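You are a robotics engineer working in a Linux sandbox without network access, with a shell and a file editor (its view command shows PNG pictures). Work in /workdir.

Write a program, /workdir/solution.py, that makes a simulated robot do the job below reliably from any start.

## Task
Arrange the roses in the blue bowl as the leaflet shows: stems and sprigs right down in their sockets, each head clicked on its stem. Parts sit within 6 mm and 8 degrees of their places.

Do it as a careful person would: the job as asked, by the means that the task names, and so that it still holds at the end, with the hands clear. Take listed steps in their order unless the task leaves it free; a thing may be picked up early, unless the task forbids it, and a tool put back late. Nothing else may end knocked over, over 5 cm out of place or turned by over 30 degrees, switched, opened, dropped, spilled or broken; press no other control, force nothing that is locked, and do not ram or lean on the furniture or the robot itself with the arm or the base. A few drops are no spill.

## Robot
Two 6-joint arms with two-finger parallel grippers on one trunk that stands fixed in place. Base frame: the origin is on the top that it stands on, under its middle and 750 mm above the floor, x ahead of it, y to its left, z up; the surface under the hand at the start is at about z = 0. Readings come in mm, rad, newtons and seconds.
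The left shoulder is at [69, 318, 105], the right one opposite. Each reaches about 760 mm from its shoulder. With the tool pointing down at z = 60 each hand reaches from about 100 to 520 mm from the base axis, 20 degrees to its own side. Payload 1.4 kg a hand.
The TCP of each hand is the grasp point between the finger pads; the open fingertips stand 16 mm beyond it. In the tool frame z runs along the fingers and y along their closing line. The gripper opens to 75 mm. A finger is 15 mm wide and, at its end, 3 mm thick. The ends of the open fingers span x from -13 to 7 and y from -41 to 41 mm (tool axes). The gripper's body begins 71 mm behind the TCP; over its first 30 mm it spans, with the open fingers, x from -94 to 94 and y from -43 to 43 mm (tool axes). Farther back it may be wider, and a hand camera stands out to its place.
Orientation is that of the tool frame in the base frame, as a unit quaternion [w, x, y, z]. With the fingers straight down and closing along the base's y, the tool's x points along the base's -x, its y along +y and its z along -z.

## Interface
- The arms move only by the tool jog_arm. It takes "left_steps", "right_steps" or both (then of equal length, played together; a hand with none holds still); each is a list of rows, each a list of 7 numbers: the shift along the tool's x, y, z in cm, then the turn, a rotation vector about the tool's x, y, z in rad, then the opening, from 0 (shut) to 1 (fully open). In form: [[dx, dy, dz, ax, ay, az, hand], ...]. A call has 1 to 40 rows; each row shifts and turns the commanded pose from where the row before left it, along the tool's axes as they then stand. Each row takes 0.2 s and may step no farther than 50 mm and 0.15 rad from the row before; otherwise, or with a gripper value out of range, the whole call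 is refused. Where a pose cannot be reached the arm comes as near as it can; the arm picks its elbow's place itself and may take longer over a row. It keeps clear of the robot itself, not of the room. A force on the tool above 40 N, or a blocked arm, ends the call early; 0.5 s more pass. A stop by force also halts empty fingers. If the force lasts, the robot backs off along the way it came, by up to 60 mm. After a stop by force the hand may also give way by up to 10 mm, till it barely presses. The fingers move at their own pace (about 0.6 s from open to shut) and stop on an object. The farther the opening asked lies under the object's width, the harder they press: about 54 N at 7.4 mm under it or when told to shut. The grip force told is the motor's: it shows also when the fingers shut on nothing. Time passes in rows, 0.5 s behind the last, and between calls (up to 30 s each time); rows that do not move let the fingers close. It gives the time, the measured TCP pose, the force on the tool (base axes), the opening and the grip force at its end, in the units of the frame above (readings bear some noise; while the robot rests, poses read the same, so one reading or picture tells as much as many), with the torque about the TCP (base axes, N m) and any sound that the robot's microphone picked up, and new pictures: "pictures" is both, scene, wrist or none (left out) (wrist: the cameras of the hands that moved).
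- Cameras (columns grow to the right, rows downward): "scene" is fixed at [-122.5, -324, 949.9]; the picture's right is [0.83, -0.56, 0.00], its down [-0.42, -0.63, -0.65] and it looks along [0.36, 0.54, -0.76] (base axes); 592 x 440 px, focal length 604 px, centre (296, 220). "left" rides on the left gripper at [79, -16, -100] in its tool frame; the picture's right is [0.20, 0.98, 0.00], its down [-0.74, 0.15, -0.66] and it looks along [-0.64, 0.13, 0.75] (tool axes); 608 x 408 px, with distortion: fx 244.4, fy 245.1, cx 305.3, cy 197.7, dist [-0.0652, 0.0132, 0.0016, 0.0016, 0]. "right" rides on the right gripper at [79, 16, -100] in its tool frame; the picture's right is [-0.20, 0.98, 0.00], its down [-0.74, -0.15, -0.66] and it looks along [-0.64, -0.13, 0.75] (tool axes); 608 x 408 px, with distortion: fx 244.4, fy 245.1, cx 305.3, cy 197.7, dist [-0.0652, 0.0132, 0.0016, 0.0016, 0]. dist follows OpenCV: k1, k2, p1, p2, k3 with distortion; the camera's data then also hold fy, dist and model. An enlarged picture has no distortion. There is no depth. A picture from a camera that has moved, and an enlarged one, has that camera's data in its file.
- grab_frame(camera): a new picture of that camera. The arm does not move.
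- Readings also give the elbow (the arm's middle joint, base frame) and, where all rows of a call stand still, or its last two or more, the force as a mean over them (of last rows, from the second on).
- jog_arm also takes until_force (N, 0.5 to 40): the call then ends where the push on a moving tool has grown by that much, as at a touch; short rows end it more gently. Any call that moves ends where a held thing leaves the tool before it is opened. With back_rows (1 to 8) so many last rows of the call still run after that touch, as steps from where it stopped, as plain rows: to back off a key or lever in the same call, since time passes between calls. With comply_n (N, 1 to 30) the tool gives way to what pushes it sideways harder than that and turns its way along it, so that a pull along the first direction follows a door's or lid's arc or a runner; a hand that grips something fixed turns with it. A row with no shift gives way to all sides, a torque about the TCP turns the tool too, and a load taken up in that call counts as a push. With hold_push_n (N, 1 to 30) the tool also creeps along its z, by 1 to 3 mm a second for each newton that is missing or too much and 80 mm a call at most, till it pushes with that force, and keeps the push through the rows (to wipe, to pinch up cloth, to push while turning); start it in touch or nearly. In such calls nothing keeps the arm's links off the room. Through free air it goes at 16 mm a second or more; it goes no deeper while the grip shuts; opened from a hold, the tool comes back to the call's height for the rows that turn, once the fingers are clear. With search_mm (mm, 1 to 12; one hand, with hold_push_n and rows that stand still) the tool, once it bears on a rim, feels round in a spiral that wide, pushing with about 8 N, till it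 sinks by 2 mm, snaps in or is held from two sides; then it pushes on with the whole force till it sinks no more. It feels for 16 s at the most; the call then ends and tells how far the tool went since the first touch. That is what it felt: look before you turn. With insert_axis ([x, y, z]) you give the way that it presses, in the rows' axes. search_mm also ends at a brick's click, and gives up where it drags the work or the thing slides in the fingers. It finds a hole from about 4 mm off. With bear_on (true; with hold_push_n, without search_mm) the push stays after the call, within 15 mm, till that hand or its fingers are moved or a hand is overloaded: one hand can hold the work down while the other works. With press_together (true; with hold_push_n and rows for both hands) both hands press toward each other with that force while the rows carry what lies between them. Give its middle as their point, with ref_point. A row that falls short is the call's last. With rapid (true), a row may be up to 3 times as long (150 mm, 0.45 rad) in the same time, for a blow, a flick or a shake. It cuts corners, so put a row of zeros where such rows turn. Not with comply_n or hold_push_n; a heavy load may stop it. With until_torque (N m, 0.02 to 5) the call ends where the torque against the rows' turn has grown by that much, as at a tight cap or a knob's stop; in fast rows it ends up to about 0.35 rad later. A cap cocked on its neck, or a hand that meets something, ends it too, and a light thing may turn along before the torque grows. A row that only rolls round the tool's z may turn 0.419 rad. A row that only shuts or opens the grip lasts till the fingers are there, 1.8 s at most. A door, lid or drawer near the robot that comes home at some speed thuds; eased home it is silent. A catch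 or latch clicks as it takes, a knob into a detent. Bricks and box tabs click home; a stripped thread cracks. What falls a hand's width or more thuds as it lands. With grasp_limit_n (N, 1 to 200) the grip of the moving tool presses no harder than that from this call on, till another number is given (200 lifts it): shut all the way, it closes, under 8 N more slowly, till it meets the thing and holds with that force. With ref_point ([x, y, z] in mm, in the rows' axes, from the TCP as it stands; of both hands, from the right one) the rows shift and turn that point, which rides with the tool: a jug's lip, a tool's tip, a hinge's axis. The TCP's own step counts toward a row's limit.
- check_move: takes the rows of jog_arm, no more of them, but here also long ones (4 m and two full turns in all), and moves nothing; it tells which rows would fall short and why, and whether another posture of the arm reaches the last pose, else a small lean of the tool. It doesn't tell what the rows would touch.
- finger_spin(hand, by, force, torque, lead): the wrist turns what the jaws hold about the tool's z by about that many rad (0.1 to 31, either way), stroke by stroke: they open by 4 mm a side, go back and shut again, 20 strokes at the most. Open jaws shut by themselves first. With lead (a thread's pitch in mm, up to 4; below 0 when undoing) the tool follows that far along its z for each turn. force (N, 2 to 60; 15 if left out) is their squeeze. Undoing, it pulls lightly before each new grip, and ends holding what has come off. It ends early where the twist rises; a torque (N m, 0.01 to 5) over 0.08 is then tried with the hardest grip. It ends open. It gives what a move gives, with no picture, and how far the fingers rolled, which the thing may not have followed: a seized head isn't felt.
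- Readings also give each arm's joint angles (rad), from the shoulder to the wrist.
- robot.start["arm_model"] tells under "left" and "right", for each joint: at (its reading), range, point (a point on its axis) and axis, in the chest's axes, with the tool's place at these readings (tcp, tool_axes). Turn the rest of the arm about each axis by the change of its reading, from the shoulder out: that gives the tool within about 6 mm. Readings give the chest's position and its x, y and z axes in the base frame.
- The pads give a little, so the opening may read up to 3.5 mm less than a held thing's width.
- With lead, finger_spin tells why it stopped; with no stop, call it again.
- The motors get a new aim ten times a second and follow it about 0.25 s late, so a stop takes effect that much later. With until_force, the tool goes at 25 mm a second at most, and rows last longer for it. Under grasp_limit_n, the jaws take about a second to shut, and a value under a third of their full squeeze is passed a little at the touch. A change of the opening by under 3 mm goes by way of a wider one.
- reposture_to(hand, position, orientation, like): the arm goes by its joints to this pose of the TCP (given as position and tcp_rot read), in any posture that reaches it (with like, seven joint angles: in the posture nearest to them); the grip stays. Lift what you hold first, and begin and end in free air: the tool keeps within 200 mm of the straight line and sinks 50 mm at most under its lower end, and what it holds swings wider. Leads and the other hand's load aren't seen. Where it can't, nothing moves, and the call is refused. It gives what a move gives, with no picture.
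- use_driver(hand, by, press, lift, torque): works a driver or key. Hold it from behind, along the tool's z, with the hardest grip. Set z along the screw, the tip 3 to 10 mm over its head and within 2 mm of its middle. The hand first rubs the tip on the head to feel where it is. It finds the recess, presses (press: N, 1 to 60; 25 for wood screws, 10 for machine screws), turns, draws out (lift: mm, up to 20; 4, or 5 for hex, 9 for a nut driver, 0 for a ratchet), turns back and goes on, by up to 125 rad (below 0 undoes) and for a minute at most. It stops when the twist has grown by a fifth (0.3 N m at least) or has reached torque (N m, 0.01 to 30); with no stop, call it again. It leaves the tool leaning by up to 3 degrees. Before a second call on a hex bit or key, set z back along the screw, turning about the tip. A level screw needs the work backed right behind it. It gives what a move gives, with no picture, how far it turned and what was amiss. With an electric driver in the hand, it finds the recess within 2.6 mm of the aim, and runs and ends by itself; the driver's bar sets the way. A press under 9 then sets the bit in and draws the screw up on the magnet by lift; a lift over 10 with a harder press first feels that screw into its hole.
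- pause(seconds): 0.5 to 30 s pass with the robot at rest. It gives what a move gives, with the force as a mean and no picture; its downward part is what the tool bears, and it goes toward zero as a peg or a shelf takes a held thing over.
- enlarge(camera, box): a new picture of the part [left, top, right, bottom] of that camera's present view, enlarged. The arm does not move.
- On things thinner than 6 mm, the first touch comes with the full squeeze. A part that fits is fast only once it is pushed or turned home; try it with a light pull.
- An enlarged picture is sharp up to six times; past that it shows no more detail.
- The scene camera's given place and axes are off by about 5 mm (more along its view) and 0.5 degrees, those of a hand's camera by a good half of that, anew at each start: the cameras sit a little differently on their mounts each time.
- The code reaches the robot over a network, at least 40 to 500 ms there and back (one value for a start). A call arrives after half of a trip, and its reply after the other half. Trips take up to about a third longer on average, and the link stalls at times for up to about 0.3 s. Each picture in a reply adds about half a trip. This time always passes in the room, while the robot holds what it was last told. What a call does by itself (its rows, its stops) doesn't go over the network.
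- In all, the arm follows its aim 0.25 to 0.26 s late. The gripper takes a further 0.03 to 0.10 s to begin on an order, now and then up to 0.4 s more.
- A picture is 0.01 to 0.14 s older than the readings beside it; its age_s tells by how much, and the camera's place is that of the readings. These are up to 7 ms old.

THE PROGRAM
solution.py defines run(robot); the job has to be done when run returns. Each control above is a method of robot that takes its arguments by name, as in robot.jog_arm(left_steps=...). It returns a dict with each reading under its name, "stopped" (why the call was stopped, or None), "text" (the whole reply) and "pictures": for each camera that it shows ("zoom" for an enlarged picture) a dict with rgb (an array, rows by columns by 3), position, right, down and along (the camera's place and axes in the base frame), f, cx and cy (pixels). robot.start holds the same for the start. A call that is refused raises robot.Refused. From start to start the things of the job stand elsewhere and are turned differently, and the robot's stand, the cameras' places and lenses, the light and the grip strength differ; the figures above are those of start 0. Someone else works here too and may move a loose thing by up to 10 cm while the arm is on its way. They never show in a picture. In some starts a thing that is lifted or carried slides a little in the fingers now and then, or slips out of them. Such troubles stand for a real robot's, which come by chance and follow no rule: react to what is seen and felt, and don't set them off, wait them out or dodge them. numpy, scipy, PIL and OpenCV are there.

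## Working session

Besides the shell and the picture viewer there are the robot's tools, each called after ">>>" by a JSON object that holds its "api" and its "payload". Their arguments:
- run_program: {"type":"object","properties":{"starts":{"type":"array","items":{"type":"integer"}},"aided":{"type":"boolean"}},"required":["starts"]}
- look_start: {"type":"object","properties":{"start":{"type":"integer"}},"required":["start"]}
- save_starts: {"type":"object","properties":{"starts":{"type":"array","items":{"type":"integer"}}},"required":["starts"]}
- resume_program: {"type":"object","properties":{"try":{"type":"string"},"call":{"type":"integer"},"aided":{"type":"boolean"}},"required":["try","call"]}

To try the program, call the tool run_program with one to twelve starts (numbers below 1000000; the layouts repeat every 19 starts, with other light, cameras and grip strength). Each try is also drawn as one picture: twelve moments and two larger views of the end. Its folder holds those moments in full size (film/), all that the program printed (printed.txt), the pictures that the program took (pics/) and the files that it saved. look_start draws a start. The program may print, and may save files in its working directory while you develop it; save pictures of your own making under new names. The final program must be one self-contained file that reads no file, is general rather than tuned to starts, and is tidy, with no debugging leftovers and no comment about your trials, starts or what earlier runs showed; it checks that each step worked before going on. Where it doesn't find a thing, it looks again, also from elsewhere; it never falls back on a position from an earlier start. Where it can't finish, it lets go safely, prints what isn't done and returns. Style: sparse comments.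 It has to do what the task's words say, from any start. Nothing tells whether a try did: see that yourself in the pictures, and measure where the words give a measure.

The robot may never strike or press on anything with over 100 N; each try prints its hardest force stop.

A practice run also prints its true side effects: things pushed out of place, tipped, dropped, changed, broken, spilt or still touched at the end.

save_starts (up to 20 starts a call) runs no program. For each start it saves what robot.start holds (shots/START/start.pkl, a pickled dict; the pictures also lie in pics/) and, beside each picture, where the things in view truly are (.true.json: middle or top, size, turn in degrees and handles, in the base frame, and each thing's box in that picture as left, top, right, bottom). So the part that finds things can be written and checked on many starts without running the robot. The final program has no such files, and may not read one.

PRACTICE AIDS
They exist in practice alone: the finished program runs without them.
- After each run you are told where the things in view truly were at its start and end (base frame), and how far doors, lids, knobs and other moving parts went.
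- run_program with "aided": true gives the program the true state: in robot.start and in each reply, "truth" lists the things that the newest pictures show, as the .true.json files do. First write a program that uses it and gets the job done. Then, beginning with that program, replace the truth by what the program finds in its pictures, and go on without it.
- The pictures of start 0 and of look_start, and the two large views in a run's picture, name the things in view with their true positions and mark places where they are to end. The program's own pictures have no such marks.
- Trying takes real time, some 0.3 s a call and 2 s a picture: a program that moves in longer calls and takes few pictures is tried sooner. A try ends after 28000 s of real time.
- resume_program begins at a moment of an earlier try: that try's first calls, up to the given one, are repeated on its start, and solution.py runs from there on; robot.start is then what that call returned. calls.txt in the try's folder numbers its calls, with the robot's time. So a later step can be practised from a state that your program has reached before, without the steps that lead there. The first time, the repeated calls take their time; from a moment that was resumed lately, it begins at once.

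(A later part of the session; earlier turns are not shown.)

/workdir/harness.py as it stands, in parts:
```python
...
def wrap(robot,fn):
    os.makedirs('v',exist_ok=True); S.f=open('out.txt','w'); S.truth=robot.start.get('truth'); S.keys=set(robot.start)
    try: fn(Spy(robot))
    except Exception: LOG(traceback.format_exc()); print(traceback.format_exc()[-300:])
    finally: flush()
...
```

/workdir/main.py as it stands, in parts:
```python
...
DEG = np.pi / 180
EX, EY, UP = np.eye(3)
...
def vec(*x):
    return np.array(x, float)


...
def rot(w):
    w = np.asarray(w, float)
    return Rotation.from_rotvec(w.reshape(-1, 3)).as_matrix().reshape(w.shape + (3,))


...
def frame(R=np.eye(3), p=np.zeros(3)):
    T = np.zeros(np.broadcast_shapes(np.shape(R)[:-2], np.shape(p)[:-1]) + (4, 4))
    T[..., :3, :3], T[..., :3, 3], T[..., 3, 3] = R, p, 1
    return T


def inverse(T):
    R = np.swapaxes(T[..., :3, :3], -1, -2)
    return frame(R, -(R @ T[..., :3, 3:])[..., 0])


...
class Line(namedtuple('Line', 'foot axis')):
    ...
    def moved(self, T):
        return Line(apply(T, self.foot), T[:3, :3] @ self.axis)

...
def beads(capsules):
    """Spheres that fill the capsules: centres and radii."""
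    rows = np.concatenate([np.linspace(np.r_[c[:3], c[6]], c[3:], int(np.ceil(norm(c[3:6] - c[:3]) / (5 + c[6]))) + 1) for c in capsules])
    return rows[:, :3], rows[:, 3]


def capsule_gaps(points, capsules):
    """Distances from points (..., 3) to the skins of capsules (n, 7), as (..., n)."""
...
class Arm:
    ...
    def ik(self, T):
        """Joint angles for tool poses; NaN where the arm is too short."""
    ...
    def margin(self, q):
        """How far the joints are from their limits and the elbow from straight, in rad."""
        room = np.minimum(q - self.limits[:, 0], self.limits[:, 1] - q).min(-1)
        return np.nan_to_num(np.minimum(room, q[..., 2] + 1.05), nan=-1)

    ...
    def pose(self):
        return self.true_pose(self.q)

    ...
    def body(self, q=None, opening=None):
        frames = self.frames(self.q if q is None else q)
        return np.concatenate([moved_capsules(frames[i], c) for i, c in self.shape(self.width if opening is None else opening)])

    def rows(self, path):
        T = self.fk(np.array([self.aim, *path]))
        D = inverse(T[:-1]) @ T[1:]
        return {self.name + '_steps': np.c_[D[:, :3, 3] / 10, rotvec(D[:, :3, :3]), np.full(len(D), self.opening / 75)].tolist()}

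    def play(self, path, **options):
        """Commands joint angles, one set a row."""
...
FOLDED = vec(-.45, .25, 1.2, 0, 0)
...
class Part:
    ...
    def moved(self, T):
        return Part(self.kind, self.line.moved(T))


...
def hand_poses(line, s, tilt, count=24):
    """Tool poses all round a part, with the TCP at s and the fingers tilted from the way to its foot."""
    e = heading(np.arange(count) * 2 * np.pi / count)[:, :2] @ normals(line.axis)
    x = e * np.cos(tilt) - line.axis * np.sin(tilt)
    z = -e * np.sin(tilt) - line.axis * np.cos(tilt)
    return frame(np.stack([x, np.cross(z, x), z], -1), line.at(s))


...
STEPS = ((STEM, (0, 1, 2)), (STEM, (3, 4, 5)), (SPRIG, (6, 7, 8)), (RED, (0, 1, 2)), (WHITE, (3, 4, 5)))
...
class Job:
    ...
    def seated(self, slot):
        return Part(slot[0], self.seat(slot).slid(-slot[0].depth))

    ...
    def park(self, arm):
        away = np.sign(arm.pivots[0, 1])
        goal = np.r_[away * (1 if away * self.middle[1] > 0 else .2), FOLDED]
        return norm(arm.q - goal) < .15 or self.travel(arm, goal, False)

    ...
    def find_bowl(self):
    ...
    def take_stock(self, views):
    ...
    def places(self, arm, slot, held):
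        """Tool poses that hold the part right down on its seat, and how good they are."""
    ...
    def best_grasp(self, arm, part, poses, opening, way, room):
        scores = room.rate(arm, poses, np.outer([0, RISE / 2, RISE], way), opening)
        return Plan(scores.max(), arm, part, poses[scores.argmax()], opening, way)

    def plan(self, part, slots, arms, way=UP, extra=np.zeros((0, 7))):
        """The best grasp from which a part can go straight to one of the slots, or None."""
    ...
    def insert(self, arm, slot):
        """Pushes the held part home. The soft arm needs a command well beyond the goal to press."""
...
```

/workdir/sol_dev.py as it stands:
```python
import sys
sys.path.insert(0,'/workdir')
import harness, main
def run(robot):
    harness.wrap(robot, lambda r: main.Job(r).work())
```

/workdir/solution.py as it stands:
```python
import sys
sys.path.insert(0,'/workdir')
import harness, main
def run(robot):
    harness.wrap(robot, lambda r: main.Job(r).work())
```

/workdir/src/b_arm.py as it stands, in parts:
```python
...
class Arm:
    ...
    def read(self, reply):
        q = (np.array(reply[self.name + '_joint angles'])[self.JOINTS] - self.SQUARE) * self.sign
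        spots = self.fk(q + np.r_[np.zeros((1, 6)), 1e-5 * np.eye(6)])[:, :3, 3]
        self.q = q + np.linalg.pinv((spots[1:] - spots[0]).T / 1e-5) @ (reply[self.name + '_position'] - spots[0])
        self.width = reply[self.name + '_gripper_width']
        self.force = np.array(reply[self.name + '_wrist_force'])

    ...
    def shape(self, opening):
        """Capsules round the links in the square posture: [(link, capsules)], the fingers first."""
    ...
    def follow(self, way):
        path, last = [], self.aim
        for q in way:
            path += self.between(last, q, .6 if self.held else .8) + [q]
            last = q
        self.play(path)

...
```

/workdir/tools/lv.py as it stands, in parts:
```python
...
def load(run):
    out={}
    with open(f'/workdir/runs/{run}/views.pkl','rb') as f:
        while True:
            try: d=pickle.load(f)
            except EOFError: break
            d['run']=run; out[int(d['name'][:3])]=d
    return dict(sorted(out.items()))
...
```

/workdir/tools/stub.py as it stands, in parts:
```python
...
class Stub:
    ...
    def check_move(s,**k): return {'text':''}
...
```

```bash
cd /workdir && sed -n 301,570p src/f_job.py
```

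```text
        else:
            arm.settle(screw(12 * UP) @ pose, 1.5)
            arm.shift(-14 * UP, 4)
        arm.grip(0)
        LOG('grip', arm.width)  #dev
        width = kind.width if abs(s - kind.grip) < 15 else 2 * kind.radius
        if not width * .55 < arm.width < width + 5:
            raise Trouble('the fingers missed the %s' % kind.name)
        arm.held = Part(kind, line.moved(inverse(arm.pose)))
        arm.way_out = arm.joints_for(screw(RISE * plan.way) @ arm.pose)

    def hand_over(self, giver, slots):
        """Passes the held part to the other hand, which takes it so that it suits a seat."""
        taker, held, kind = giver.mate, giver.held, giver.held.kind
        self.park(taker)
        own = frame(np.c_[(*normals(held.line.axis), held.line.axis)], held.spot)
        options = [(Line(vec(x, y, z) - kind.grip * axis, axis), turn) for x in (240, 330) for y in (-90, 0) for z in (200, 290)
                   for axis in sphere(40)[:26] for turn in np.arange(12) * np.pi / 6]
        poses = np.array([frame(rot(line.axis * turn) @ np.c_[(*normals(line.axis), line.axis)], line.at(kind.grip)) for line, turn in options]) @ inverse(own)
        scores = self.room(giver).rate(giver, poses, [0 * UP], 40, held)
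        for k in np.flatnonzero(scores > 0):
            reach = taker.margin(taker.joints_for(hand_poses(options[k][0], kind.grip, 40 * DEG)))
            scores[k] = min(scores[k], np.sort(reach)[-6] * 60) + 3 * options[k][0].axis[2] + self.random.uniform(0, 3)
        best = None
        for k in np.argsort(-scores)[:12]:
            q, line = giver.joints_for(poses[k]), options[k][0]
            plan = scores[k] > 0 and self.plan(Part(kind, line), slots, [taker], line.axis, giver.body(q))
            if plan and (best is None or plan.score > best[0].score):
                best = plan, poses[k]
        if best is None:
            raise Trouble('the %s cannot be passed on' % kind.name)
        plan, pose = best
        LOG('hand over', plan.score, plan.part.line, pose)  #dev
        self.travel(giver, giver.joints_for(pose))
        giver.settle(pose, 2)
        self.grasp(plan._replace(part=giver.carried, pose=giver.pose @ inverse(pose) @ plan.pose))
        giver.grip(giver.width + 20)
        giver.held = None
        giver.shift(-45 * giver.pose[:3, 2])
        taker.way_out = None
        self.park(giver)

    def put_down(self, arm):
        """Sets the held part down near where it was taken."""
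        spot = self.origin.spot
        poses = np.concatenate([hand_poses(Line(spot + shift, UP), 0, 0) for shift in (0 * UP, -60 * EX, 60 * EY, -60 * EY)])
        poses[:, 2, 3] += BOARD_Z - np.minimum([arm.held.moved(T).bottom for T in poses], poses[:, 2, 3] - 18)
        plan = self.best_grasp(arm, arm.held, poses, 75, UP, self.room(arm, floor=-10))
        self.travel(arm, arm.joints_for(screw(RISE * UP) @ plan.pose))
        arm.way_out = arm.aim
        arm.shift(-RISE * UP)
        arm.grip(arm.width + 20)
        arm.held = None
        arm.back_out()

    # -------- placing

    def watch(self, arm, slot, pose, sides):
        """Joint angles from which the other hand's camera sees the seat from a new side, and how good that is."""
        kind, seat = slot[0], self.seat(slot)
        bodies = [arm.body(arm.joints_for(screw(seat.axis * d) @ pose), kind.width + 10) for d in (0, RETREAT)]
        room = self.room(arm.mate, mate=False)
        room.capsules = np.concatenate([room.capsules, *bodies])
        hand = widened(arm.body(arm.joints_for(screw(seat.axis * (kind.depth + 8)) @ pose), kind.width), -4)

        def quality(eyes):
            sight = unit(eyes - seat.foot)
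            apart = norm(np.cross(unit(np.cross(seat.axis, sight))[:, None], np.array(sides)), axis=2).min(1)
            level = 1 - np.clip(abs(sight @ seat.axis - (0 if kind in HEADS else .25)) - .2, 0, 1) * 2
            return 4 * self.openness(eyes, slot, hand) * np.minimum(apart / .85, 1) * np.maximum(level, 0)

        return viewpoint(arm.mate, seat.foot, room, quality)

    def stage(self, arm, slot):
        """Brings the held part over its seat, with the other hand watching."""
        kind, seat = slot[0], self.seat(slot)
        poses, scores = self.places(arm, slot, arm.held.line)
        scores = scores * self.random.uniform(.8, 1, len(scores))
        best, least = (-np.inf, None, poses[scores.argmax()]), scores.max() * .4
        while scores.max() > least and best[0] < 3.2:
            k = scores.argmax()
            own = unit(np.cross(seat.axis, (poses[k] @ arm.true_mount())[:3, 3] - seat.foot))
            best = max(best, (*self.watch(arm, slot, poses[k], [own]), poses[k]), key=lambda option: option[0])
            scores[(k + np.arange(-1, 2)) % len(scores)] = 0
        worth, watcher, pose = best
        LOG('stage', slot[1], arm.name, least / .4, worth)  #dev
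        if watcher is not None and self.room(arm.mate).clearance(arm.mate, watcher[None], 75)[0] > 15:
            self.travel(arm.mate, watcher, False)
        self.travel(arm, arm.joints_for(screw(seat.axis * (kind.depth + HOVER)) @ pose))
        arm.way_out = arm.aim
        if watcher is not None and norm(arm.mate.q - watcher) > .08:
            self.travel(arm.mate, watcher, False)

    def sight(self, looker, arm, slot, reach):
        """Marks for the held part and, if it is a head, for its stem, from one camera."""
        stem, seat, part = self.placed.get((STEM, slot[1])), self.seat(slot), arm.carried
        if looker and not looker.shows(looker.pose, seat.at(-4)):
            return [], []
        if stem:
            view = self.look(looker, seat.at(5), 48, [arm.held, stem], tag='aim')
            top = sight_stem(view, stem.line)
            return (sight_foot(view, part, reach), top) if top else ([], [])
        view = self.look(looker, (seat.at(45) + self.middle) / 2, 68, [arm.held], tag='aim')
        screens, view.screens = view.screens, np.concatenate([view.screens, widened(part.capsules(), 2)])
        if not (self.fix(view) or self.fix(view, 10)):
            return [], []
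        view.screens = screens
        return sight_foot(view, part, reach), []

    def measure(self, arm, slot, reach):
        """Finds the held part over its seat, from as many sides as it takes."""
        kind, seat, start = slot[0], self.seat(slot), arm.carried
        marks, tops, sides = [], [], []
        tried = [unit(np.cross(seat.axis, arm.mate.camera[:3, 3] - seat.foot))]
        for turn, looker in enumerate((arm, arm.mate, None, arm.mate, arm.mate)):
            if turn > 2:
                pose = screw(-seat.axis * (kind.depth + 8)) @ arm.pose
                _, q = self.watch(arm, slot, pose, sides or tried)
                if q is None or not self.travel(looker, q, False):
                    break
                tried.append(unit(np.cross(seat.axis, looker.camera[:3, 3] - seat.foot)))
            found, top = self.sight(looker, arm, slot, reach)
            LOG('  sight', turn, [(round(m[0]), round(float(m[2]), 2)) for m in found], [(round(m[0]), round(float(m[2]), 2)) for m in top])  #dev
            if found:
                marks, tops, sides = marks + found, tops + top, sides + [found[0][1]]
            arm.held.line = start.line.moved(inverse(arm.pose))
            if facing(sides) > .5:
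                if tops:
                    stem = self.placed[STEM, slot[1]]
                    stem.line = bend_line(stem.line, tops, 10, 3, .04, 2)
                line = bend_line(start.line, marks, kind.grip, 3, .06, 3)
                arm.held.line = line.moved(inverse(arm.pose))
                return line
        raise Trouble('the %s does not show over its seat' % kind.name)

    def align(self, arm, slot):
        """Sets the held part's foot just over its seat."""
        for attempt in range(6):
            line = self.measure(arm, slot, 4 if attempt else 9)
            seat = self.seat(slot)
            miss, slant, height = seat.gap(line.foot), angle(line.axis, seat.axis), (line.foot - seat.foot) @ seat.axis
            LOG('align', across(line.foot - seat.foot, seat.axis), 'slant %.1f height %.1f' % (slant / DEG, height), arm.held.spot, arm.held.line.axis)  #dev
            if miss < 1.2 and slant < 3 * DEG and height < 11 and attempt:
                return
            arm.settle(screw(seat.at(7) - line.foot, turn_onto(line.axis, seat.axis), line.foot) @ arm.pose)
            arm.way_out = arm.joints_for(screw(seat.axis * HOVER) @ arm.pose)
        raise Trouble('the %s does not come to lie over its seat' % slot[0].name)

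    def push(self, arm, slot, depth, step, shake=0.):
        """Commands the held part's foot to that depth in its seat, and gives the depth reached."""
        seat, pose = self.seat(slot), arm.true_pose(arm.aim)
        path = arm.straight(screw(seat.at(-depth) - arm.held.line.moved(pose).foot) @ pose, step)
        arm.play(path + (arm.wiggle(path[-1], shake) if shake else []))
        reached = (seat.foot - arm.carried.line.foot) @ seat.axis
        LOG('push', depth, 'reached %.1f' % reached, across(arm.carried.line.foot - seat.foot, seat.axis), arm.force, arm.width, arm.heard)  #dev
        return reached

    def insert(self, arm, slot):
        """Pushes the held part home. The soft arm needs a command well beyond the goal to press."""
        kind, arm.heard = slot[0], ''
        self.push(arm, slot, -3, 2)
        if kind in HEADS:
            for depth, shake in ((8, 0), (13, 0), (18, 0), (18, .7), (24, 0), (30, .7)):
                reached = self.push(arm, slot, depth, 2, shake)
                if 'snap' in arm.heard:
                    return True
                if reached > kind.depth + 7:
                    break
            return False
        if self.push(arm, slot, 13, 2) < 9 and self.push(arm, slot, 15, 2, .7) < 10:
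            return False
        return self.push(arm, slot, kind.depth + 6, 4) > kind.depth - 3 or self.push(arm, slot, kind.depth + 9, 4, .7) > kind.depth - 4

    def release(self, arm, slot):
        seat = self.seat(slot)
        arm.play(arm.straight(arm.pose, 5))
        arm.grip(arm.width + 11)
        arm.held = None
        self.placed[slot] = self.seated(slot)
        arm.way_out = arm.joints_for(screw(seat.axis * RETREAT) @ arm.true_pose(arm.aim))
        arm.back_out()

    def check(self, arm, slot):
        """Looks whether the part has stayed in its seat."""
        part, stem = self.placed[slot], self.placed.get((STEM, slot[1]))
        views = [self.look(a, part.line.at(part.kind.length * .6), 66, [part, stem], tag='done') for a in (arm, arm.mate)]
        if part.kind in HEADS:
            score, line = match_head(views, part, 2, 0)
            LOG('seated', score, line.foot - part.line.foot)  #dev
            return
        marks = [sight_stem(v, part.line) if part.kind is STEM else trace_rod(v, part.line, part.kind.radius, (40, 80), 5, swing=.1) for v in views]
        line = bend_line(part.line, sum(marks, []), 10, 1.5, .04, 1)
        LOG('seated', [len(m) for m in marks], line.at(122) - part.line.at(122))  #dev
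        part.line = line

    def place(self, arm, slot):
        self.tried = slot
        self.stage(arm, slot)
        for _ in range(3):
            self.align(arm, slot)
            if self.insert(arm, slot):
                self.release(arm, slot)
                self.check(arm, slot)
                return
            arm.back_out()
        raise Trouble('the %s does not go home' % slot[0].name)

    # -------- the whole

    def open_slots(self, kind, indices):
        """The slots of a step that are still to be filled, the farthest first."""
        slots = [(kind, i) for i in indices if (kind, i) not in self.placed and (kind not in HEADS or (STEM, i) in self.placed)]
        return sorted(slots, key=lambda slot: -min(norm(self.seat(slot).foot - a.pivots[0]) for a in self.arms))

    def advance(self, kind, slots, setbacks):
        """Brings one more part to its place."""
        if not self.carrier:
            self.fetch(kind, slots)
        for passed in (False, True):
            arm = self.carrier
            scores = [self.places(arm, slot, arm.held.line)[1].max() * .7 ** rank for rank, slot in enumerate(slots)]
            if max(scores) > 0 and (passed or (norm(arm.held.spot) < 20 and setbacks % 3 < 2)):
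                return self.place(arm, slots[np.argmax(scores)])
            if not passed:
                self.hand_over(arm, slots)
        raise Trouble('the %s cannot be held over a seat' % kind.name)

    def recover(self):
        """Frees the hands and finds out how things stand."""
        for arm in self.arms:
            if arm.held and arm.width < arm.held.kind.radius:
                arm.held = None
            if not arm.held and arm.opening == 0:
                arm.grip(arm.width + 20)
            arm.back_out()
        if self.carrier:
            self.find_bowl()
        else:
            self.survey()

    def work(self):
        self.find_bowl()
        for arm in self.arms:
            arm.follow([arm.aim - vec(0, .4, 0, 0, 0, 0)])
        self.survey()
        for kind, indices in STEPS:
            setbacks = 0
            while setbacks < 6 and self.open_slots(kind, indices):
                try:
                    if setbacks:
                        self.recover()
                    self.advance(kind, self.open_slots(kind, indices), setbacks)
                    setbacks = 0
                except Trouble as trouble:
                    print(trouble)
                    LOG('TROUBLE', trouble)  #dev
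                    setbacks += 1
            if self.carrier:
                self.put_down(self.carrier)
        for arm in self.arms:
            self.park(arm)
```

```bash
cd /workdir && cat tools/stub.py && cat tools/sum.py && for s in 19 20 25; do echo == $s; grep -n -E 'TROUBLE|plan |stage|hand over|reply' runs/011_start$s/out.txt | tail -14 | cut -c1-200; done
```

```text
import sys,os,shutil; sys.path.insert(0,'/workdir'); shutil.rmtree('/tmp/dry',True); os.makedirs('/tmp/dry'); os.chdir('/tmp/dry')
import pickle,json,runpy,numpy as np,main as M,harness as H
from main import *
class Stub:
    class Refused(Exception): pass
    def __init__(s,n):
        s.start=pickle.load(open(f'/workdir/shots/{n}/start.pkl','rb')); s.start['truth']=json.load(open(f'/workdir/shots/{n}/pics/000_scene.true.json'))['things']
        s.a={h:M.Arm(s,h) for h in('left','right')}; s.T={h:a.fk(a.q) for h,a in s.a.items()}; s.r=dict(s.start); s.r['text']='clock: 0'; s.r['heard']='snap'; s.w={}
    def jog_arm(s,**k):
        for h,a in s.a.items():
            for row in k.get(h+'_steps',[]):
                row=np.array(row); assert M.norm(row[:3])<=5 and M.norm(row[3:6])<=.15,row; s.T[h]=s.T[h]@M.frame(M.rot(row[3:6]),row[:3]*10); s.r[h+'_gripper_width']=row[6]*75 if row[6] else s.w[h]; s.r['clock']+=.2
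            q=np.zeros(7); q[a.JOINTS]=a.ik(s.T[h])*a.sign+a.SQUARE; s.r[h+'_joint angles']=q; s.r[h+'_position']=s.T[h][:3,3]
        s.r['clock']+=.7
        return dict(s.r)
    def check_move(s,**k): return {'text':''}
    def enlarge(s,camera,box): return {'pictures':{'zoom':s.start['pictures'][camera]}}
st=Stub(int(sys.argv[1]))
def fix(self,view,rough=0):
    if view.arm: view.arm.fixes.append(0)
    return True
Job.fix=fix
def marks(v,l): 
    side=unit(np.cross(l.axis,v.eye-l.foot)); return [(0,side,0,.2),(50,side,0,.2)]
M.sight_foot=lambda v,p,r:marks(v,p.line); M.sight_stem=marks; M.sight_loose=lambda v,p:p.line; M.peg_first=lambda *a:False; M.SAVE=lambda *a:0
Job.check=lambda *a:None
T=st.start['truth']; stm=[t['centre'] for t in T if t['name']=='rose stem']; B=vec(min(x[0] for x in stm)+75,stm[0][1]-155,0)
def fb(self):
    if self.bowl is None: self.bowl=frame(p=B); self.box=self.middle[:2] + [[-400, -230], [200, 210]]
Job.find_bowl=fb
LYING=eval(sys.argv[2]) if len(sys.argv)>2 else {}
class FS:
    def __init__(s,*a): pass
    def rods(s,n):
        out=[]
        for t in T:
            k={'rose stem':STEM,'green sprig':SPRIG,'red rose head':RED,'white rose head':WHITE}.get(t['name'])
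            if k: out.append(Part(k,Line(vec(*t['centre'])-UP*k.length/2,UP)))
        for i,(f,a) in LYING.items(): out[i].line=Line(B+f,unit(vec(*a)))
        return out
    def heads(s,*a): return []
M.Survey=FS
g=Job.grasp
def gr(self,plan): st.w[plan.arm.name]=plan.part.kind.width if abs((plan.pose[:3,3]-plan.part.line.foot)@plan.part.line.axis-plan.part.kind.grip)<15 else 4.5; return g(self,plan)
Job.grasp=gr
runpy.run_path('/workdir/solution.py')['run'](st)
import sys,glob,re
for d in sorted(glob.glob('/workdir/runs/%s_*'%sys.argv[1]),key=lambda d:int(d.split('start')[-1])):
    L=open(d+'/out.txt').read().split('\n')
    print(d.split('/')[-1],'seated',sum('seated' in l for l in L),'aligns',sum(' align' in l for l in L),'extra',sum(bool(re.search(r'sight [234] ',l)) for l in L),L[-2][:20])
    for l in L:
        if re.search(sys.argv[2] if len(sys.argv)>2 else 'TROUBLE|reply|Error|hand over',l): print('    ',l[:230])
== 19
210:[310 523s cpu34] stage 0 left 13.95 3.92
222:[326 545s cpu35] plan red head [502.12  54.11   9.17] 9.92 left 44.00
225:[333 559s cpu35] stage 1 left 17.00 3.97
236:[349 581s cpu36] plan white head [335.1   54.27  10.42] 7.49 right 44.00
240:[356 594s cpu36] stage 5 right 19.28 3.83
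252:[373 617s cpu37] plan white head [488.37 233.4    8.82] 3.99 left 28.00
256:[380 635s cpu38] stage 4 left 19.89 3.91
268:[397 661s cpu39] plan white head [417.34  54.33  11.15] 3.26 left 20.00
273:[405 680s cpu40] TROUBLE the white head cannot be passed on
274:[407 688s cpu41] TROUBLE the white head cannot be passed on
275:[408 688s cpu42] TROUBLE the white head cannot be passed on
276:[409 688s cpu43] TROUBLE the white head cannot be passed on
277:[410 688s cpu44] TROUBLE the white head cannot be passed on
278:[411 688s cpu45] TROUBLE the white head cannot be passed on
== 20
247:[367 704s cpu53] stage 0 left 10.15 3.91
259:[382 727s cpu54] plan red head [490.23  92.31   9.33] 10.01 left 44.00
263:[390 745s cpu54] stage 1 left 13.83 3.89
275:[407 777s cpu55] plan white head [323.2   93.74   9.27] 6.37 right 44.00
279:[414 792s cpu55] stage 5 right 18.55 3.81
291:[431 816s cpu56] plan white head [475.67 273.29   8.71] 4.37 left 28.00
296:[440 842s cpu56] stage 4 left 16.05 3.72
311:[461 876s cpu58] plan white head [405.65  93.14  10.39] 6.62 left 0.00
315:[469 898s cpu59] TROUBLE the white head cannot be passed on
317:[472 911s cpu60] TROUBLE the white head cannot be passed on
318:[473 911s cpu61] TROUBLE the white head cannot be passed on
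319:[474 911s cpu62] TROUBLE the white head cannot be passed on
320:[475 911s cpu63] TROUBLE the white head cannot be passed on
321:[476 911s cpu64] TROUBLE the white head cannot be passed on
== 25
208:[298 542s cpu34] stage 2 left 16.36 3.89
223:[318 573s cpu35] plan red head [68.07 94.81  2.32] 5.56 left 44.00
227:[325 591s cpu35] stage 1 left 14.47 3.97
239:[341 621s cpu37] plan white head [275.31 109.54   9.53] 6.83 right 44.00
242:[348 635s cpu37] stage 5 right 19.28 3.83
256:[365 661s cpu38] plan white head [440.01 275.11   9.  ] 7.18 left 44.00
259:[372 683s cpu38] stage 3 left 8.03 3.81
283:[401 728s cpu39] plan white head [357.49 109.59  10.21] 14.69 left 0.00
287:[409 752s cpu41] TROUBLE the white head cannot be passed on
289:[412 766s cpu42] TROUBLE the white head cannot be passed on
290:[413 766s cpu43] TROUBLE the white head cannot be passed on
291:[414 766s cpu44] TROUBLE the white head cannot be passed on
292:[415 766s cpu45] TROUBLE the white head cannot be passed on
293:[416 766s cpu46] TROUBLE the white head cannot be passed on
```

```bash
cd /workdir && nproc && free -g && cat tools/lv.py && cat tools/ov.py
```

```text
2
               total        used        free      shared  buff/cache   available
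Mem:               3           0           3           0           0           3
Swap:              0           0           0
import sys; sys.path.insert(0,'/workdir')
import pickle,cv2,numpy as np,main,harness
from main import *
main.LOG=lambda *a:None
def load(run):
    out={}
    with open(f'/workdir/runs/{run}/views.pkl','rb') as f:
        while True:
            try: d=pickle.load(f)
            except EOFError: break
            d['run']=run; out[int(d['name'][:3])]=d
    return dict(sorted(out.items()))
def view(d):
    rgb=cv2.imread(f"/workdir/runs/{d['run']}/v/{d['name']}.png")[...,::-1].copy()
    v=View(dict(rgb=rgb,f=d['f'],cx=d['centre'][0]+.5,cy=d['centre'][1]+.5),d['pose'],d['gains']); v.screens=d['screens']; v.name=d['run'][4:]+' '+d['name']; return v
def sheet(ims,names,n=3,sc=.7,out='/tmp/a.png',gamma=.8):
    o=[]
    for r,k in zip(ims,names):
        im=np.zeros((410,608,3),np.uint8)
        if r.ndim==2: r=np.dstack([np.clip(r*255,0,255).astype(np.uint8)]*3)
        if not k.endswith('_s'): r=r[::-1,::-1]
        r=(255*(r[:410,:608,::-1]/255.)**gamma).astype(np.uint8); im[:r.shape[0],:r.shape[1]]=r
        im=cv2.resize(im,None,fx=sc,fy=sc,interpolation=cv2.INTER_AREA); cv2.putText(im,k,(5,15),0,.5,(0,255,255),1); o.append(im)
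    while len(o)%n: o.append(o[0]*0)
    cv2.imwrite(out,np.vstack([np.hstack(o[i:i+n]) for i in range(0,len(o),n)]))
def dots(im,px,col):
    for p in np.atleast_2d(px): cv2.circle(im,(int(round(p[0])),int(round(p[1]))),1,col,-1)
if __name__=='__main__':
    n,sc=int(sys.argv[1]),float(sys.argv[2]); vs=[]
    for a in sys.argv[3:]:
        if 'start' in a: D=load(a)
        elif a.isdigit(): vs.append(view(D[int(a)]))
        else: vs+=[view(d) for d in D.values() if a in d['name']]
    sheet([v.rgb for v in vs],[v.name for v in vs],n,sc)
import sys; sys.path.insert(0,'/workdir/tools')
from lv import *
# overlay: run call_from call_to socket [half]
D=load(sys.argv[1]); a,b,si=map(int,sys.argv[2:5]); half=float(sys.argv[5]) if len(sys.argv)>5 else 28
ims=[]
for d in D.values():
    if a<=d['call']<=b and 'aim' in d['name']:
        v=view(d); s=SOCKETS[si]; L=s.line.moved(d['bowl']); c=v.pixel(L.at(4)); k=200/(half*v.scale(L.foot))
        M=np.array([[k,0,200-k*c[0]],[0,k,200-k*c[1]]]); im=cv2.warpAffine(v.rgb,M,(400,400),flags=cv2.INTER_CUBIC)
        im=(255*(im/255.)**.7).astype(np.uint8)
        P=lambda p:v.pixel(p)*k+M[:,2]
        dots(im,P(placed_outline(v,d['bowl'])[0]),(255,255,0))
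        for h in d['held']:
            if h:
                side=unit(np.cross(h.line.axis,v.eye-h.line.foot))
                for sg in (1,-1): dots(im,P(h.line.at(np.arange(0,40,3.))+sg*side*h.kind.radius),(255,0,255))
        im=im[...,::-1].copy(); cv2.putText(im,'%s c%d'%(d['name'],d['call']),(5,15),0,.5,(0,255,255),1); ims.append(im)
while len(ims)%4: ims.append(ims[0]*0)
cv2.imwrite('/tmp/a.png',np.vstack([np.hstack(ims[i:i+4]) for i in range(0,len(ims),4)]))
```

```bash
cd /workdir && ls shots | sort -n | tr '\n' ' ' && cat > tools/st2.py <<'EOF'
# importable stub: job(n) gives a Job that has surveyed start n
import sys,re
src=open('/workdir/tools/stub.py').read()
def job(n,lying={}):
    sys.argv=['x',str(n),repr(lying)]
    g={}
    exec(src[:src.index('runpy.run_path')],g)
    import harness as H, main as M
    H.S.f=open('/tmp/dry/out.txt','w'); H.S.keys=set()
    j=M.Job(g['st']); j.find_bowl()
    j.take_stock([])
    for a in j.arms: a.follow([a.aim-M.vec(0,.4,0,0,0,0)]); 
    j.floor=165
    for a in j.arms: j.park(a)
    j.floor=8
    return j
def fill(j,upto):
    import main as M
    for kind,idx in M.STEPS[:upto]:
        for i in idx:
            j.placed[kind,i]=j.seated((kind,i)); j.loose.remove(next(p for p in j.loose if p.kind is kind))
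EOF
cat > /tmp/m1.py <<'EOF'
import sys; sys.path[:0]=['/workdir','/workdir/tools']
from st2 import *; from main import *
n=int(sys.argv[1]); step=int(sys.argv[2])
j=job(n); fill(j,step)
kind,idx=STEPS[step]
print(j.bowl[:3,3])
for part in [p for p in j.loose if p.kind is kind]:
    for arm in j.arms:
        room=j.room(arm,[part],False,8); out=[]
        for tilt in (0,20,28,36,44,52,60,70,80):
            poses=hand_poses(part.line,kind.grip,tilt*DEG); plan=j.best_grasp(arm,part,poses,min(kind.width+24,75),UP,room)
            out.append('%d:%3.0f(%s)'%(tilt,plan.score,' '.join('%2.0f'%max(0,j.places(arm,(kind,i),part.line.moved(inverse(plan.pose)))[1].max()) for i in idx)))
        print((part.line.foot-j.bowl[:3,3]).round(),arm.name[0],' '.join(out))
EOF
python3 /tmp/m1.py 0 4; python3 /tmp/m1.py 6 4;  python3 /tmp/m1.py 1 4
```

```text
0 1 2 3 4 5 6 7 8 9 10 11 12 13 14 15 16 17 18 [317. 206.   0.]
[  13. -152.    8.] l 0: 12( 0  0  0) 20: 11( 0 20  0) 28: 12( 0 20  0) 36: 12( 6 20  0) 44: 13(20 17  0) 52:  7(20 16 15) 60:-11(20 10 20) 70: -3(20  0 18) 80:-19(16  0 12)
[  13. -152.    8.] r 0: -0( 0  0  0) 20:  9( 0  0  0) 28: 12( 0  0 12) 36: 12( 0 20 20) 44: 13( 0 20 20) 52:  6( 0 20 20) 60: -8( 0 20 20) 70:-28( 0 20 20) 80:-59( 0 20 20)
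[  96. -152.    8.] l 0:  9( 0  0  0) 20: 11( 0 20  0) 28: 12( 0 20  0) 36: 12( 6 20  0) 44: 13(20 17  0) 52:  7(20 16 15) 60:-12(20 10 20) 70:-12(20  0 18) 80:-50(16  0 12)
[  96. -152.    8.] r 0:-21( 0  0  0) 20: 11( 0  0  0) 28: 12( 0  0 12) 36: 12( 0 20 20) 44: 13( 0 20 20) 52:  6( 0 20 20) 60:-13( 0 20 20) 70:-36( 0 20 20) 80:-17( 0 20 20)
[167.  27.   8.] l 0: 10( 0  0  0) 20: 11( 0 20  0) 28: 12( 0 20  0) 36:  9( 6 20  0) 44:  6(20 17  0) 52: -0(20 16 15) 60:-11(20 10 20) 70:-17(20  0 18) 80:-56(16  0 12)
[167.  27.   8.] r 0:-104( 0  0  0) 20:-104( 0  0  0) 28:-104( 0  0 12) 36:-104( 0 20 20) 44:-104( 0 20 20) 52:-104( 0 20 20) 60: -2( 0 20 20) 70:-36( 0 20 20) 80:-22( 0 20 20)
[267. 256.   0.]
[  13. -152.    8.] l 0: 12( 0  0  0) 20: 11( 0  0  0) 28: 12( 0  0  0) 36: 12( 0  0  0) 44: 13(13  0  3) 52:  8(20  0 20) 60:-12(20  0 20) 70: -2(20  0 18) 80: -3(11  0 12)
[  13. -152.    8.] r 0: -1( 0  0  0) 20:  7( 0  0  0) 28: 12( 0  0 20) 36: 12( 0  0 20) 44: 13( 0 19 20) 52:  6( 0 20 20) 60:-13( 0 20 20) 70:-36( 0 20 20) 80:-28( 0 19 20)
[  96. -152.    8.] l 0: 12( 0  0  0) 20: 11( 0  0  0) 28: 12( 0  0  0) 36: 12( 0  0  0) 44: 13(13  0  3) 52:  8(20  0 20) 60:-10(20  0 20) 70: -5(20  0 18) 80:-20(11  0 12)
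[  96. -152.    8.] r 0:-21( 0  0  0) 20: 11( 0  0  0) 28: 12( 0  0 20) 36: 12( 0  0 20) 44: 13( 0 19 20) 52:  6( 0 20 20) 60:-13( 0 20 20) 70:-36( 0 20 20) 80:-59( 0 19 20)
[179.  14.   8.] l 0: 12( 0  0  0) 20: 11( 0  0  0) 28: 12( 0  0  0) 36: 12( 0  0  0) 44: 12(13  0  3) 52:  8(20  0 20) 60: -8(20  0 20) 70: -6(20  0 18) 80:-46(11  0 12)
[179.  14.   8.] r 0:-104( 0  0  0) 20:-104( 0  0  0) 28:-104( 0  0 20) 36:-104( 0  0 20) 44:-104( 0 19 20) 52:-104( 0 20 20) 60:-13( 0 20 20) 70:-36( 0 20 20) 80:-25( 0 19 20)
[317. 256.   0.]
[  13. -152.    8.] l 0: 12( 0  1  0) 20: 11( 0 20  0) 28: 12( 0 20  0) 36: 12( 0 20  0) 44: 13(17  0  2) 52:  7(20  0 20) 60: -4(20  0 20) 70:-22(20  0 18) 80: -2(14  0 12)
[  13. -152.    8.] r 0: -6( 0  0  0) 20:  9( 0  0  0) 28: 12( 0  0  0) 36: 12( 0  0 20) 44: 13( 0 20 20) 52:  5( 0 20 20) 60: -6( 0 20 20) 70:-20( 0 20 20) 80:-59( 0 20 20)
[  96. -152.    8.] l 0: 12( 0  1  0) 20: 11( 0 20  0) 28: 12( 0 20  0) 36: 12( 0 20  0) 44: 13(17  0  2) 52:  7(20  0 20) 60:-12(20  0 20) 70:-36(20  0 18) 80:-14(14  0 12)
[  96. -152.    8.] r 0:-104( 0  0  0) 20:-104( 0  0  0) 28: 12( 0  0  0) 36: 12( 0  0 20) 44: 13( 0 20 20) 52:  5( 0 20 20) 60: -7( 0 20 20) 70:-37( 0 20 20) 80:-59( 0 20 20)
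[165.  29.   8.] l 0: 11( 0  1  0) 20: 11( 0 20  0) 28: 12( 0 20  0) 36:  8( 0 20  0) 44:  7(17  0  2) 52:  1(20  0 20) 60:-12(20  0 20) 70:-36(20  0 18) 80:-31(14  0 12)
[165.  29.   8.] r 0:-104( 0  0  0) 20:-104( 0  0  0) 28:-104( 0  0  0) 36:-104( 0  0 20) 44:-104( 0 20 20) 52:-104( 0 20 20) 60:-104( 0 20 20) 70:-26( 0 20 20) 80:-26( 0 20 20)
```

```bash
cd /workdir && grep -n -E 'TROUBLE|plan |stage|hand over|reply|stock|grip|seated|route' runs/011_start23/out.txt | sed -n 22,80p | cut -c1-260
```

```text
124:[178 328s cpu25] seated [3, 3] [-2.86 -1.18 -2.79]
125:[178 328s cpu25] TROUBLE no stem is within reach
139:[218 412s cpu39] stock 10 ste [252 416   8]; spr [431 177   8]; spr [437 351   8]; ste [537 381  64][-0.52 -0.65  0.56]; red [221 112  10][-0.93 -0.01  0.38]; red [505 105  10]; red [505 189   9]; whi [421 106  11]; whi [338 107  10]; whi [503 272   8]
140:[218 412s cpu39] plan stem [251.59 415.59   8.  ] 4.00 left 44.00
142:[223 430s cpu39] grip 4.80
143:[224 432s cpu40] stage 5 left 6.50 3.68
144:[225 437s cpu40] route left [35.37 16.87] 11 3
157:[243 469s cpu41] seated [3, 3] [ 5.51 -3.63 -5.3 ]
158:[243 469s cpu41] plan sprig [430.78 177.03   8.  ] 6.47 left 28.00
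159:[243 469s cpu41] route right [37.4 76.9] 14 2
162:[250 485s cpu41] grip 30.00
163:[251 487s cpu41] stage 8 left 16.40 3.29
164:[251 487s cpu42] route left [35.85 17.67] 13 3
165:[252 494s cpu43] route right [76.78  6.22] 180 4
166:[253 500s cpu43]   reply None ['right hand out of reach, approached as far as the arm can: row 22 (row 22: joint 4 at its end (1 is at the shoulder); short by 4.0 mm and 0.052 rad)']
167:[253 500s cpu43] TROUBLE the right arm was stopped: out of reach
168:[254 501s cpu44] route left [15.79  8.34] 23 2
169:[258 518s cpu44] stage 8 left 17.01 3.29
170:[258 518s cpu44] route left [ 8.33 17.67] 21 2
171:[260 531s cpu46] route right [78.39  6.47] 236 4
184:[279 564s cpu47] seated [2, 2] [-0.84 -3.88 -2.28]
185:[279 564s cpu47] plan sprig [436.76 350.77   8.  ] 6.15 left 28.00
186:[279 564s cpu47] route left [15.67 37.72] 11 2
188:[284 575s cpu47] grip 30.00
189:[285 577s cpu48] stage 7 left 15.97 3.73
190:[286 581s cpu48]   reply None ['right hand out of reach, approached as far as the arm can: row 18 (row 18: the arm would meet the other arm; short by 8.0 mm and 0.087 rad)']
191:[286 581s cpu48] TROUBLE the right arm was stopped: out of reach
192:[289 592s cpu48] stage 7 left 16.92 3.79
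198:[296 613s cpu49]   reply None ['left hand out of reach, approached as far as the arm can: row 2 (row 2: the arm would meet the other arm; short by 5.0 mm and 0.035 rad)']
199:[296 613s cpu49] TROUBLE the left arm was stopped: out of reach
200:[298 617s cpu49]   reply None ['left hand out of reach, approached as far as the arm can: row 10 (row 10: the arm would meet the other arm; short by 4.0 mm and 0.017 rad)']
201:[298 617s cpu49] TROUBLE the left arm was stopped: out of reach
202:[299 619s cpu49]   reply None ['left hand out of reach, approached as far as the arm can: row 6 (row 6: the arm would meet the other arm; short by 14.0 mm and 0.07 rad)']
203:[299 619s cpu49] TROUBLE the left arm was stopped: out of reach
204:[300 620s cpu49]   reply None ['left hand out of reach, approached as far as the arm can: row 1 (row 1: the arm would meet the other arm; short by 14.0 mm and 0.07 rad)']
205:[300 620s cpu49] TROUBLE the left arm was stopped: out of reach
206:[301 621s cpu49]   reply None ['left hand out of reach, approached as far as the arm can: row 1 (row 1: the arm would meet the other arm; short by 16.0 mm and 0.07 rad)']
207:[301 621s cpu49] TROUBLE the left arm was stopped: out of reach
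208:[305 634s cpu49] plan red head [504.73 188.64   9.41] 10.16 left 44.00
210:[312 652s cpu50] grip 46.40
211:[313 654s cpu50] stage 0 left 17.38 3.91
221:[329 678s cpu50] seated 0.85 [0.53 0.58 0.38]
222:[329 678s cpu50] plan red head [504.77 105.3    9.68] 10.36 left 44.00
224:[335 690s cpu50] grip 46.80
225:[336 692s cpu51] stage 2 left 19.27 3.87
236:[353 716s cpu51] seated 0.73 [-3.28 -0.06 -0.13]
237:[353 716s cpu51] plan red head [220.56 111.94   9.58] 5.32 left 44.00
239:[361 738s cpu52] grip 44.80
240:[362 740s cpu52] stage 1 left 14.93 3.81
241:[363 746s cpu52] route left [45.32 21.03] 34 2
267:[397 801s cpu53] seated 0.84 [-5.34 -3.03  0.53]
268:[397 801s cpu53] plan white head [337.96 106.89  10.26] 6.43 right 44.00
270:[403 814s cpu53] grip 44.40
271:[404 816s cpu53] stage 5 right 19.05 3.91
287:[426 849s cpu54] seated 0.54 [ 2.71 -1.33  1.88]
288:[426 849s cpu54] plan white head [503.47 272.46   8.04] 3.83 left 52.00
290:[433 868s cpu54] grip 46.40
291:[434 870s cpu55] stage 3 left 19.47 3.80
292:[434 870s cpu55] route left [ 8.29 21.03] 39 3
```

```bash
cd /workdir && ls runs/011_start23 | head -30; cat runs/011_start23/printed.txt | head -20
```

```text
calls.txt
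fail253.png
fail286.png
fail298.png
fail299.png
fail300.png
fail301.png
fail460.png
film
film.png
out.txt
pics
printed.txt
solution.py
v
views.pkl
no stem is within reach
the right arm was stopped: out of reach
the right arm was stopped: out of reach
the left arm was stopped: out of reach
the left arm was stopped: out of reach
the left arm was stopped: out of reach
the left arm was stopped: out of reach
the left arm was stopped: out of reach
the left arm was stopped: out of reach
```

```bash
cd /workdir && grep -h -B2 "can't take\|cannot take" runs/011_*/out.txt | cut -c1-260 | head -12; cat > exp.py <<'EOF'
import sys
sys.path.insert(0,'/workdir')
import harness, main, pickle, re
from main import *
def go(robot):
    j=Job(robot); L,R=j.arms; rnd=np.random.default_rng(1); out=[]
    for a in j.arms: a.follow([a.aim-vec(0,.4,0,0,0,0)]); a.follow([np.r_[a.q[0],FOLDED]])
    def gap(q):
        c,r=beads(L.body(q)); return (capsule_gaps(c,R.body()).min(1)-r).min()
    def rand(a,c,s):
        while True:
            T=frame(rot(rnd.normal(0,.7,3))@np.diag([-1,1,-1.]),c+rnd.normal(0,1,3)*s); q=a.ik(T)
            if a.margin(q)>.15 and a.body(q)[:-4][:,[2,5]].min()>230: return q
    for k in range(8):
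        q=rand(R,vec(300,-40,300),vec(60,40,30)); R.follow([q]); R.play([R.aim]*2); n=0
        while n<25:
            goal=rand(L,R.pose[:3,3]+vec(0,60,0),vec(90,90,60))
            if gap(goal)>-10: continue
            u=np.linspace(0,1,101); g=np.array([gap(L.aim+t*(goal-L.aim)) for t in u]); i=np.argmax(g<90); e=np.argmax(g<-10)
            if i<3: continue
            us=np.r_[np.linspace(0,u[i],9)[1:-1],np.linspace(u[i],u[e],33)]
            path=[L.aim+t*(goal-L.aim) for t in us]
            t=robot.check_move(**L.rows(path))['text']; n+=1
            out.append((R.q,path,t))
    pickle.dump(out,open('guard.pkl','wb'))
def run(robot): harness.wrap(robot,go)
EOF
cp exp.py solution.py
```

```text
[250 443s cpu32] route left [35.74 17.69] 21 2
[252 454s cpu34] route right [78.28 11.38] 244 4
[253 459s cpu34]   reply None ["right hand out of reach, approached as far as the arm can: row 12 (row 12: the arm can't take that pose from this posture; short by 19.0 mm and 0.052 rad)"]
[253 459s cpu34] TROUBLE the right arm was stopped: out of reach
[254 460s cpu34] route left [19.23 12.93] 23 2
[256 472s cpu34]   reply None ["left hand out of reach, approached as far as the arm can: row 10 (row 10: the arm can't take that pose from this posture; short by 18.0 mm and 0.07 rad)"]
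--
[260 479s cpu36] route left [12.65 17.69] 21 2
[262 494s cpu39] route right [78.64 12.18] 306 4
[263 502s cpu39]   reply None ["right hand out of reach, approached as far as the arm can: row 23 (row 23: the arm can't take that pose from this posture; short by 13.0 mm and 0.035 rad)"]
--
[405 754s cpu63] stage 1 left 15.05 3.91
```

>>> {"api": "run_program", "payload": {"starts": [0]}}

```text
start 0: the program ran to its end; ended at 133 s after 220 calls; force stops 0; side effects: none; picture: runs/012_start0/film.png
truly, at the start (base frame, mm): rose stem middle [242.0, 361.0, 69.0], turned -90.0 degrees; rose stem middle [294.0, 361.0, 69.0], turned -90.0 degrees; green sprig middle [497.0, 292.0, 68.0], turned -90.0 degrees; rose stem middle [346.0, 361.0, 69.0], turned -90.0 degrees; rose stem middle [398.0, 361.0, 69.0], turned -90.0 degrees; green sprig middle [427.0, 301.0, 68.0], turned -93.0 degrees; rose stem middle [450.0, 361.0, 69.0], turned -90.0 degrees; rose stem middle [502.0, 361.0, 69.0], turned -90.0 degrees; green sprig middle [422.0, 126.0, 68.0], turned -90.0 degrees; red rose head middle [146.0, 67.0, 22.0], turned -57.0 degrees; white rose head middle [330.0, 54.0, 30.0], turned -50.0 degrees; red rose head middle [496.0, 54.0, 30.0], turned -10.0 degrees; white rose head middle [413.0, 54.0, 30.0], turned 30.0 degrees; red rose head middle [496.0, 137.0, 30.0], turned 70.0 degrees; white rose head middle [484.0, 233.0, 30.0], turned 68.0 degrees; red cloth napkin middle [305.0, 558.0, 20.0], its own corners [[343.0, 545.0, 1.0], [339.0, 443.0, 1.0], [367.0, 500.0, 24.0], [301.0, 664.0, 1.0]], 20% lying open
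truly, at the end (base frame, mm): rose stem middle [242.0, 361.0, 69.0], turned -90.0 degrees; rose stem middle [294.0, 361.0, 69.0], turned -90.0 degrees; green sprig middle [497.0, 292.0, 68.0], turned -90.0 degrees; rose stem middle [346.0, 361.0, 69.0], turned -90.0 degrees; rose stem middle [398.0, 361.0, 69.0], turned -90.0 degrees; green sprig middle [427.0, 301.0, 68.0], turned -93.0 degrees; rose stem middle [450.0, 361.0, 69.0], turned -90.0 degrees; rose stem middle [502.0, 361.0, 69.0], turned -90.0 degrees; green sprig middle [422.0, 126.0, 68.0], turned -90.0 degrees; red rose head middle [146.0, 67.0, 22.0], turned -57.0 degrees; white rose head middle [330.0, 54.0, 30.0], turned -50.0 degrees; red rose head middle [496.0, 54.0, 30.0], turned -10.0 degrees; white rose head middle [413.0, 54.0, 30.0], turned 30.0 degrees; red rose head middle [496.0, 137.0, 30.0], turned 70.0 degrees; white rose head middle [484.0, 233.0, 30.0], turned 68.0 degrees; red cloth napkin middle [305.0, 558.0, 20.0], its own corners [[343.0, 545.0, 1.0], [339.0, 443.0, 1.0], [367.0, 500.0, 24.0], [301.0, 664.0, 1.0]], 20% lying open
```

```bash
cd /workdir && cp sol_dev.py solution.py && cat > /tmp/g1.py <<'EOF'
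import sys; sys.path[:0]=['/workdir','/workdir/tools']
from st2 import *; from main import *
import pickle,re,collections
j=job(0); L,R=j.arms
D=pickle.load(open('/workdir/runs/012_start0/guard.pkl','rb'))
print(D[0][2][:500]); print(D[1][2][:300])
names=sum([[n]*len(c) for n,(_,c) in zip('finger hand joint fore upper stand'.split(),L.shape(75))],[])
res=collections.defaultdict(list); why=collections.Counter()
for qr,path,t in D:
    m=re.search(r'row (\d+): ([^;]*);',t)
    if not m: why['none']+=1; continue
    why[m.group(2)]+=1
    if 'other arm' not in m.group(2): continue
    q=path[int(m.group(1))-1]; A=L.body(q,75); Bd=R.body(qr,75)
    G=np.array([(capsule_gaps(beads(c[None])[0],Bd)-c[6]).min(0) for c in A]); a,b=np.unravel_index(G.argmin(),G.shape)
    res[tuple(sorted((names[a]+('%d'%(a-14) if names[a]=='hand' else ''),names[b]+('%d'%(b-14) if names[b]=='hand' else ''))))].append(int(G.min()))
print(why)
for k,v in res.items(): print(k,sorted(v))
EOF
python3 /tmp/g1.py
```

```text
every row is in reach
every row is in reach
Counter({'none': 170, 'the arm would meet the other arm': 30})
('finger', 'joint') [-17, -8, -7, -7, -6, -3, -2, 0, 0, 2, 4]
('joint', 'joint') [-10]
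('finger', 'hand2') [-5, -3, -2, 1]
('finger', 'hand3') [-10, -7, -7]
('hand2', 'joint') [-6, -5]
('hand4', 'joint') [-9, -5, 0]
('finger', 'hand0') [-12, -5]
('finger', 'hand4') [-11]
('finger', 'hand1') [-7]
('finger', 'fore') [3]
('hand1', 'hand3') [-8]
```

```bash
cd /workdir && cat > /tmp/m2.py <<'EOF'
import sys; sys.path[:0]=['/workdir','/workdir/tools']
from st2 import *; from main import *
j=job(0); fill(j,2)
print(j.arms[0].limits, j.arms[0].pivots, j.arms[0].tool)
kind,idx=STEPS[2]
for arm in j.arms:
    for tilt in (-75,-60,-44,-28,0,20,28,36,44,52,60,70,80,90,105):
        T=hand_poses(Line(0*UP,UP),kind.grip,tilt*DEG)[0]
        print(arm.name,tilt,' '.join('%2.0f'%max(0,j.places(arm,(kind,i),Line(0*UP,UP).moved(inverse(T)))[1].max()) for i in idx),end=' | ')
    print()
j=job(0)
for step in (0,1):
  kind,idx=STEPS[step]
  for arm in j.arms:
    for tilt in (-75,-60,-44,-28,0,20,28,36,44,52,60,70,80,90,105):
        T=hand_poses(Line(0*UP,UP),kind.grip,tilt*DEG)[0]
        print(arm.name[0],tilt,' '.join('%2.0f'%max(0,j.places(arm,(kind,i),Line(0*UP,UP).moved(inverse(T)))[1].max()) for i in idx),end=' | ')
    print()
  for i in idx: j.placed[kind,i]=j.seated((kind,i))
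EOF
python3 /tmp/m2.py
```

```text
[[-3.02  2.58]
 [-1.54  2.06]
 [-1.54  1.48]
 [-1.54  1.54]
 [-1.54  1.54]
 [-2.06  2.06]] [[ 59.9  300.    64.  ]
 [ 79.94 300.   104.9 ]
 [ 79.87 300.   368.95]
 [324.88 300.   428.9 ]
 [398.86 300.   428.9 ]
 [434.2  300.   428.9 ]] [[ -0.     0.     1.   565.16]
 [ -0.     1.     0.   300.  ]
 [ -1.     0.     0.   384.88]
 [  0.     0.     0.     1.  ]]
left -75  0  0  0 | left -60  0  0  0 | left -44  0  5  7 | left -28  0 14  1 | left 0  0  0  0 | left 20  0 20  3 | left 28  0 20 19 | left 36  0  7  7 | left 44  0  7  7 | left 52  7  7  7 | left 60  6  7  7 | left 70  5  7  7 | left 80  4  4  4 | left 90  1  0  1 | left 105  0  0  0 | 
right -75  0  0  0 | right -60  0  0 10 | right -44  0  0 16 | right -28  0  0 19 | right 0  0  0 20 | right 20  0  0 20 | right 28  0  0 20 | right 36  0  0  7 | right 44  0  0  7 | right 52  0  0  7 | right 60  0  0  7 | right 70  0  0  7 | right 80  6  4  1 | right 90  2  3  0 | right 105  0  1  0 | 
l -75 10 16  9 | l -60 20 20 17 | l -44  7 20 19 | l -28  0 18 10 | l 0  0  0  0 | l 20  0 20 16 | l 28  7 20 20 | l 36 20 20 20 | l 44  7  7  7 | l 52  7  7  7 | l 60  7  7  7 | l 70  7  7  7 | l 80  7  7  7 | l 90  7  0  7 | l 105  0  0  0 | 
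r -75  0  0  0 | r -60  0  0 10 | r -44  0  0 18 | r -28  0  0  1 | r 0  0  0  0 | r 20  0  0  0 | r 28  0  0 16 | r 36  0  0 20 | r 44  0  0  7 | r 52  0  0  7 | r 60  7  7  7 | r 70  7  7  7 | r 80  7  7  7 | r 90  7  7  7 | r 105  0  1  0 | 
l -75  0  0  5 | l -60  0  8  3 | l -44  0 19  0 | l -28  0 20  0 | l 0  0 14  0 | l 20  0 20  0 | l 28  9 20  0 | l 36 20 20  0 | l 44  7  7  6 | l 52  7  7  7 | l 60  7  7  7 | l 70  7  0  7 | l 80  7  0  7 | l 90  5  0  5 | l 105  0  0  0 | 
r -75  0  0  0 | r -60  0  0  3 | r -44  0  0  6 | r -28  0  7  9 | r 0  0  0  0 | r 20  0  0  0 | r 28  0 13 20 | r 36  0 20 20 | r 44  0  7  7 | r 52  0  7  7 | r 60  0  7  7 | r 70  0  7  7 | r 80  0  7  7 | r 90  0  7  7 | r 105  0  0  0 | 
```

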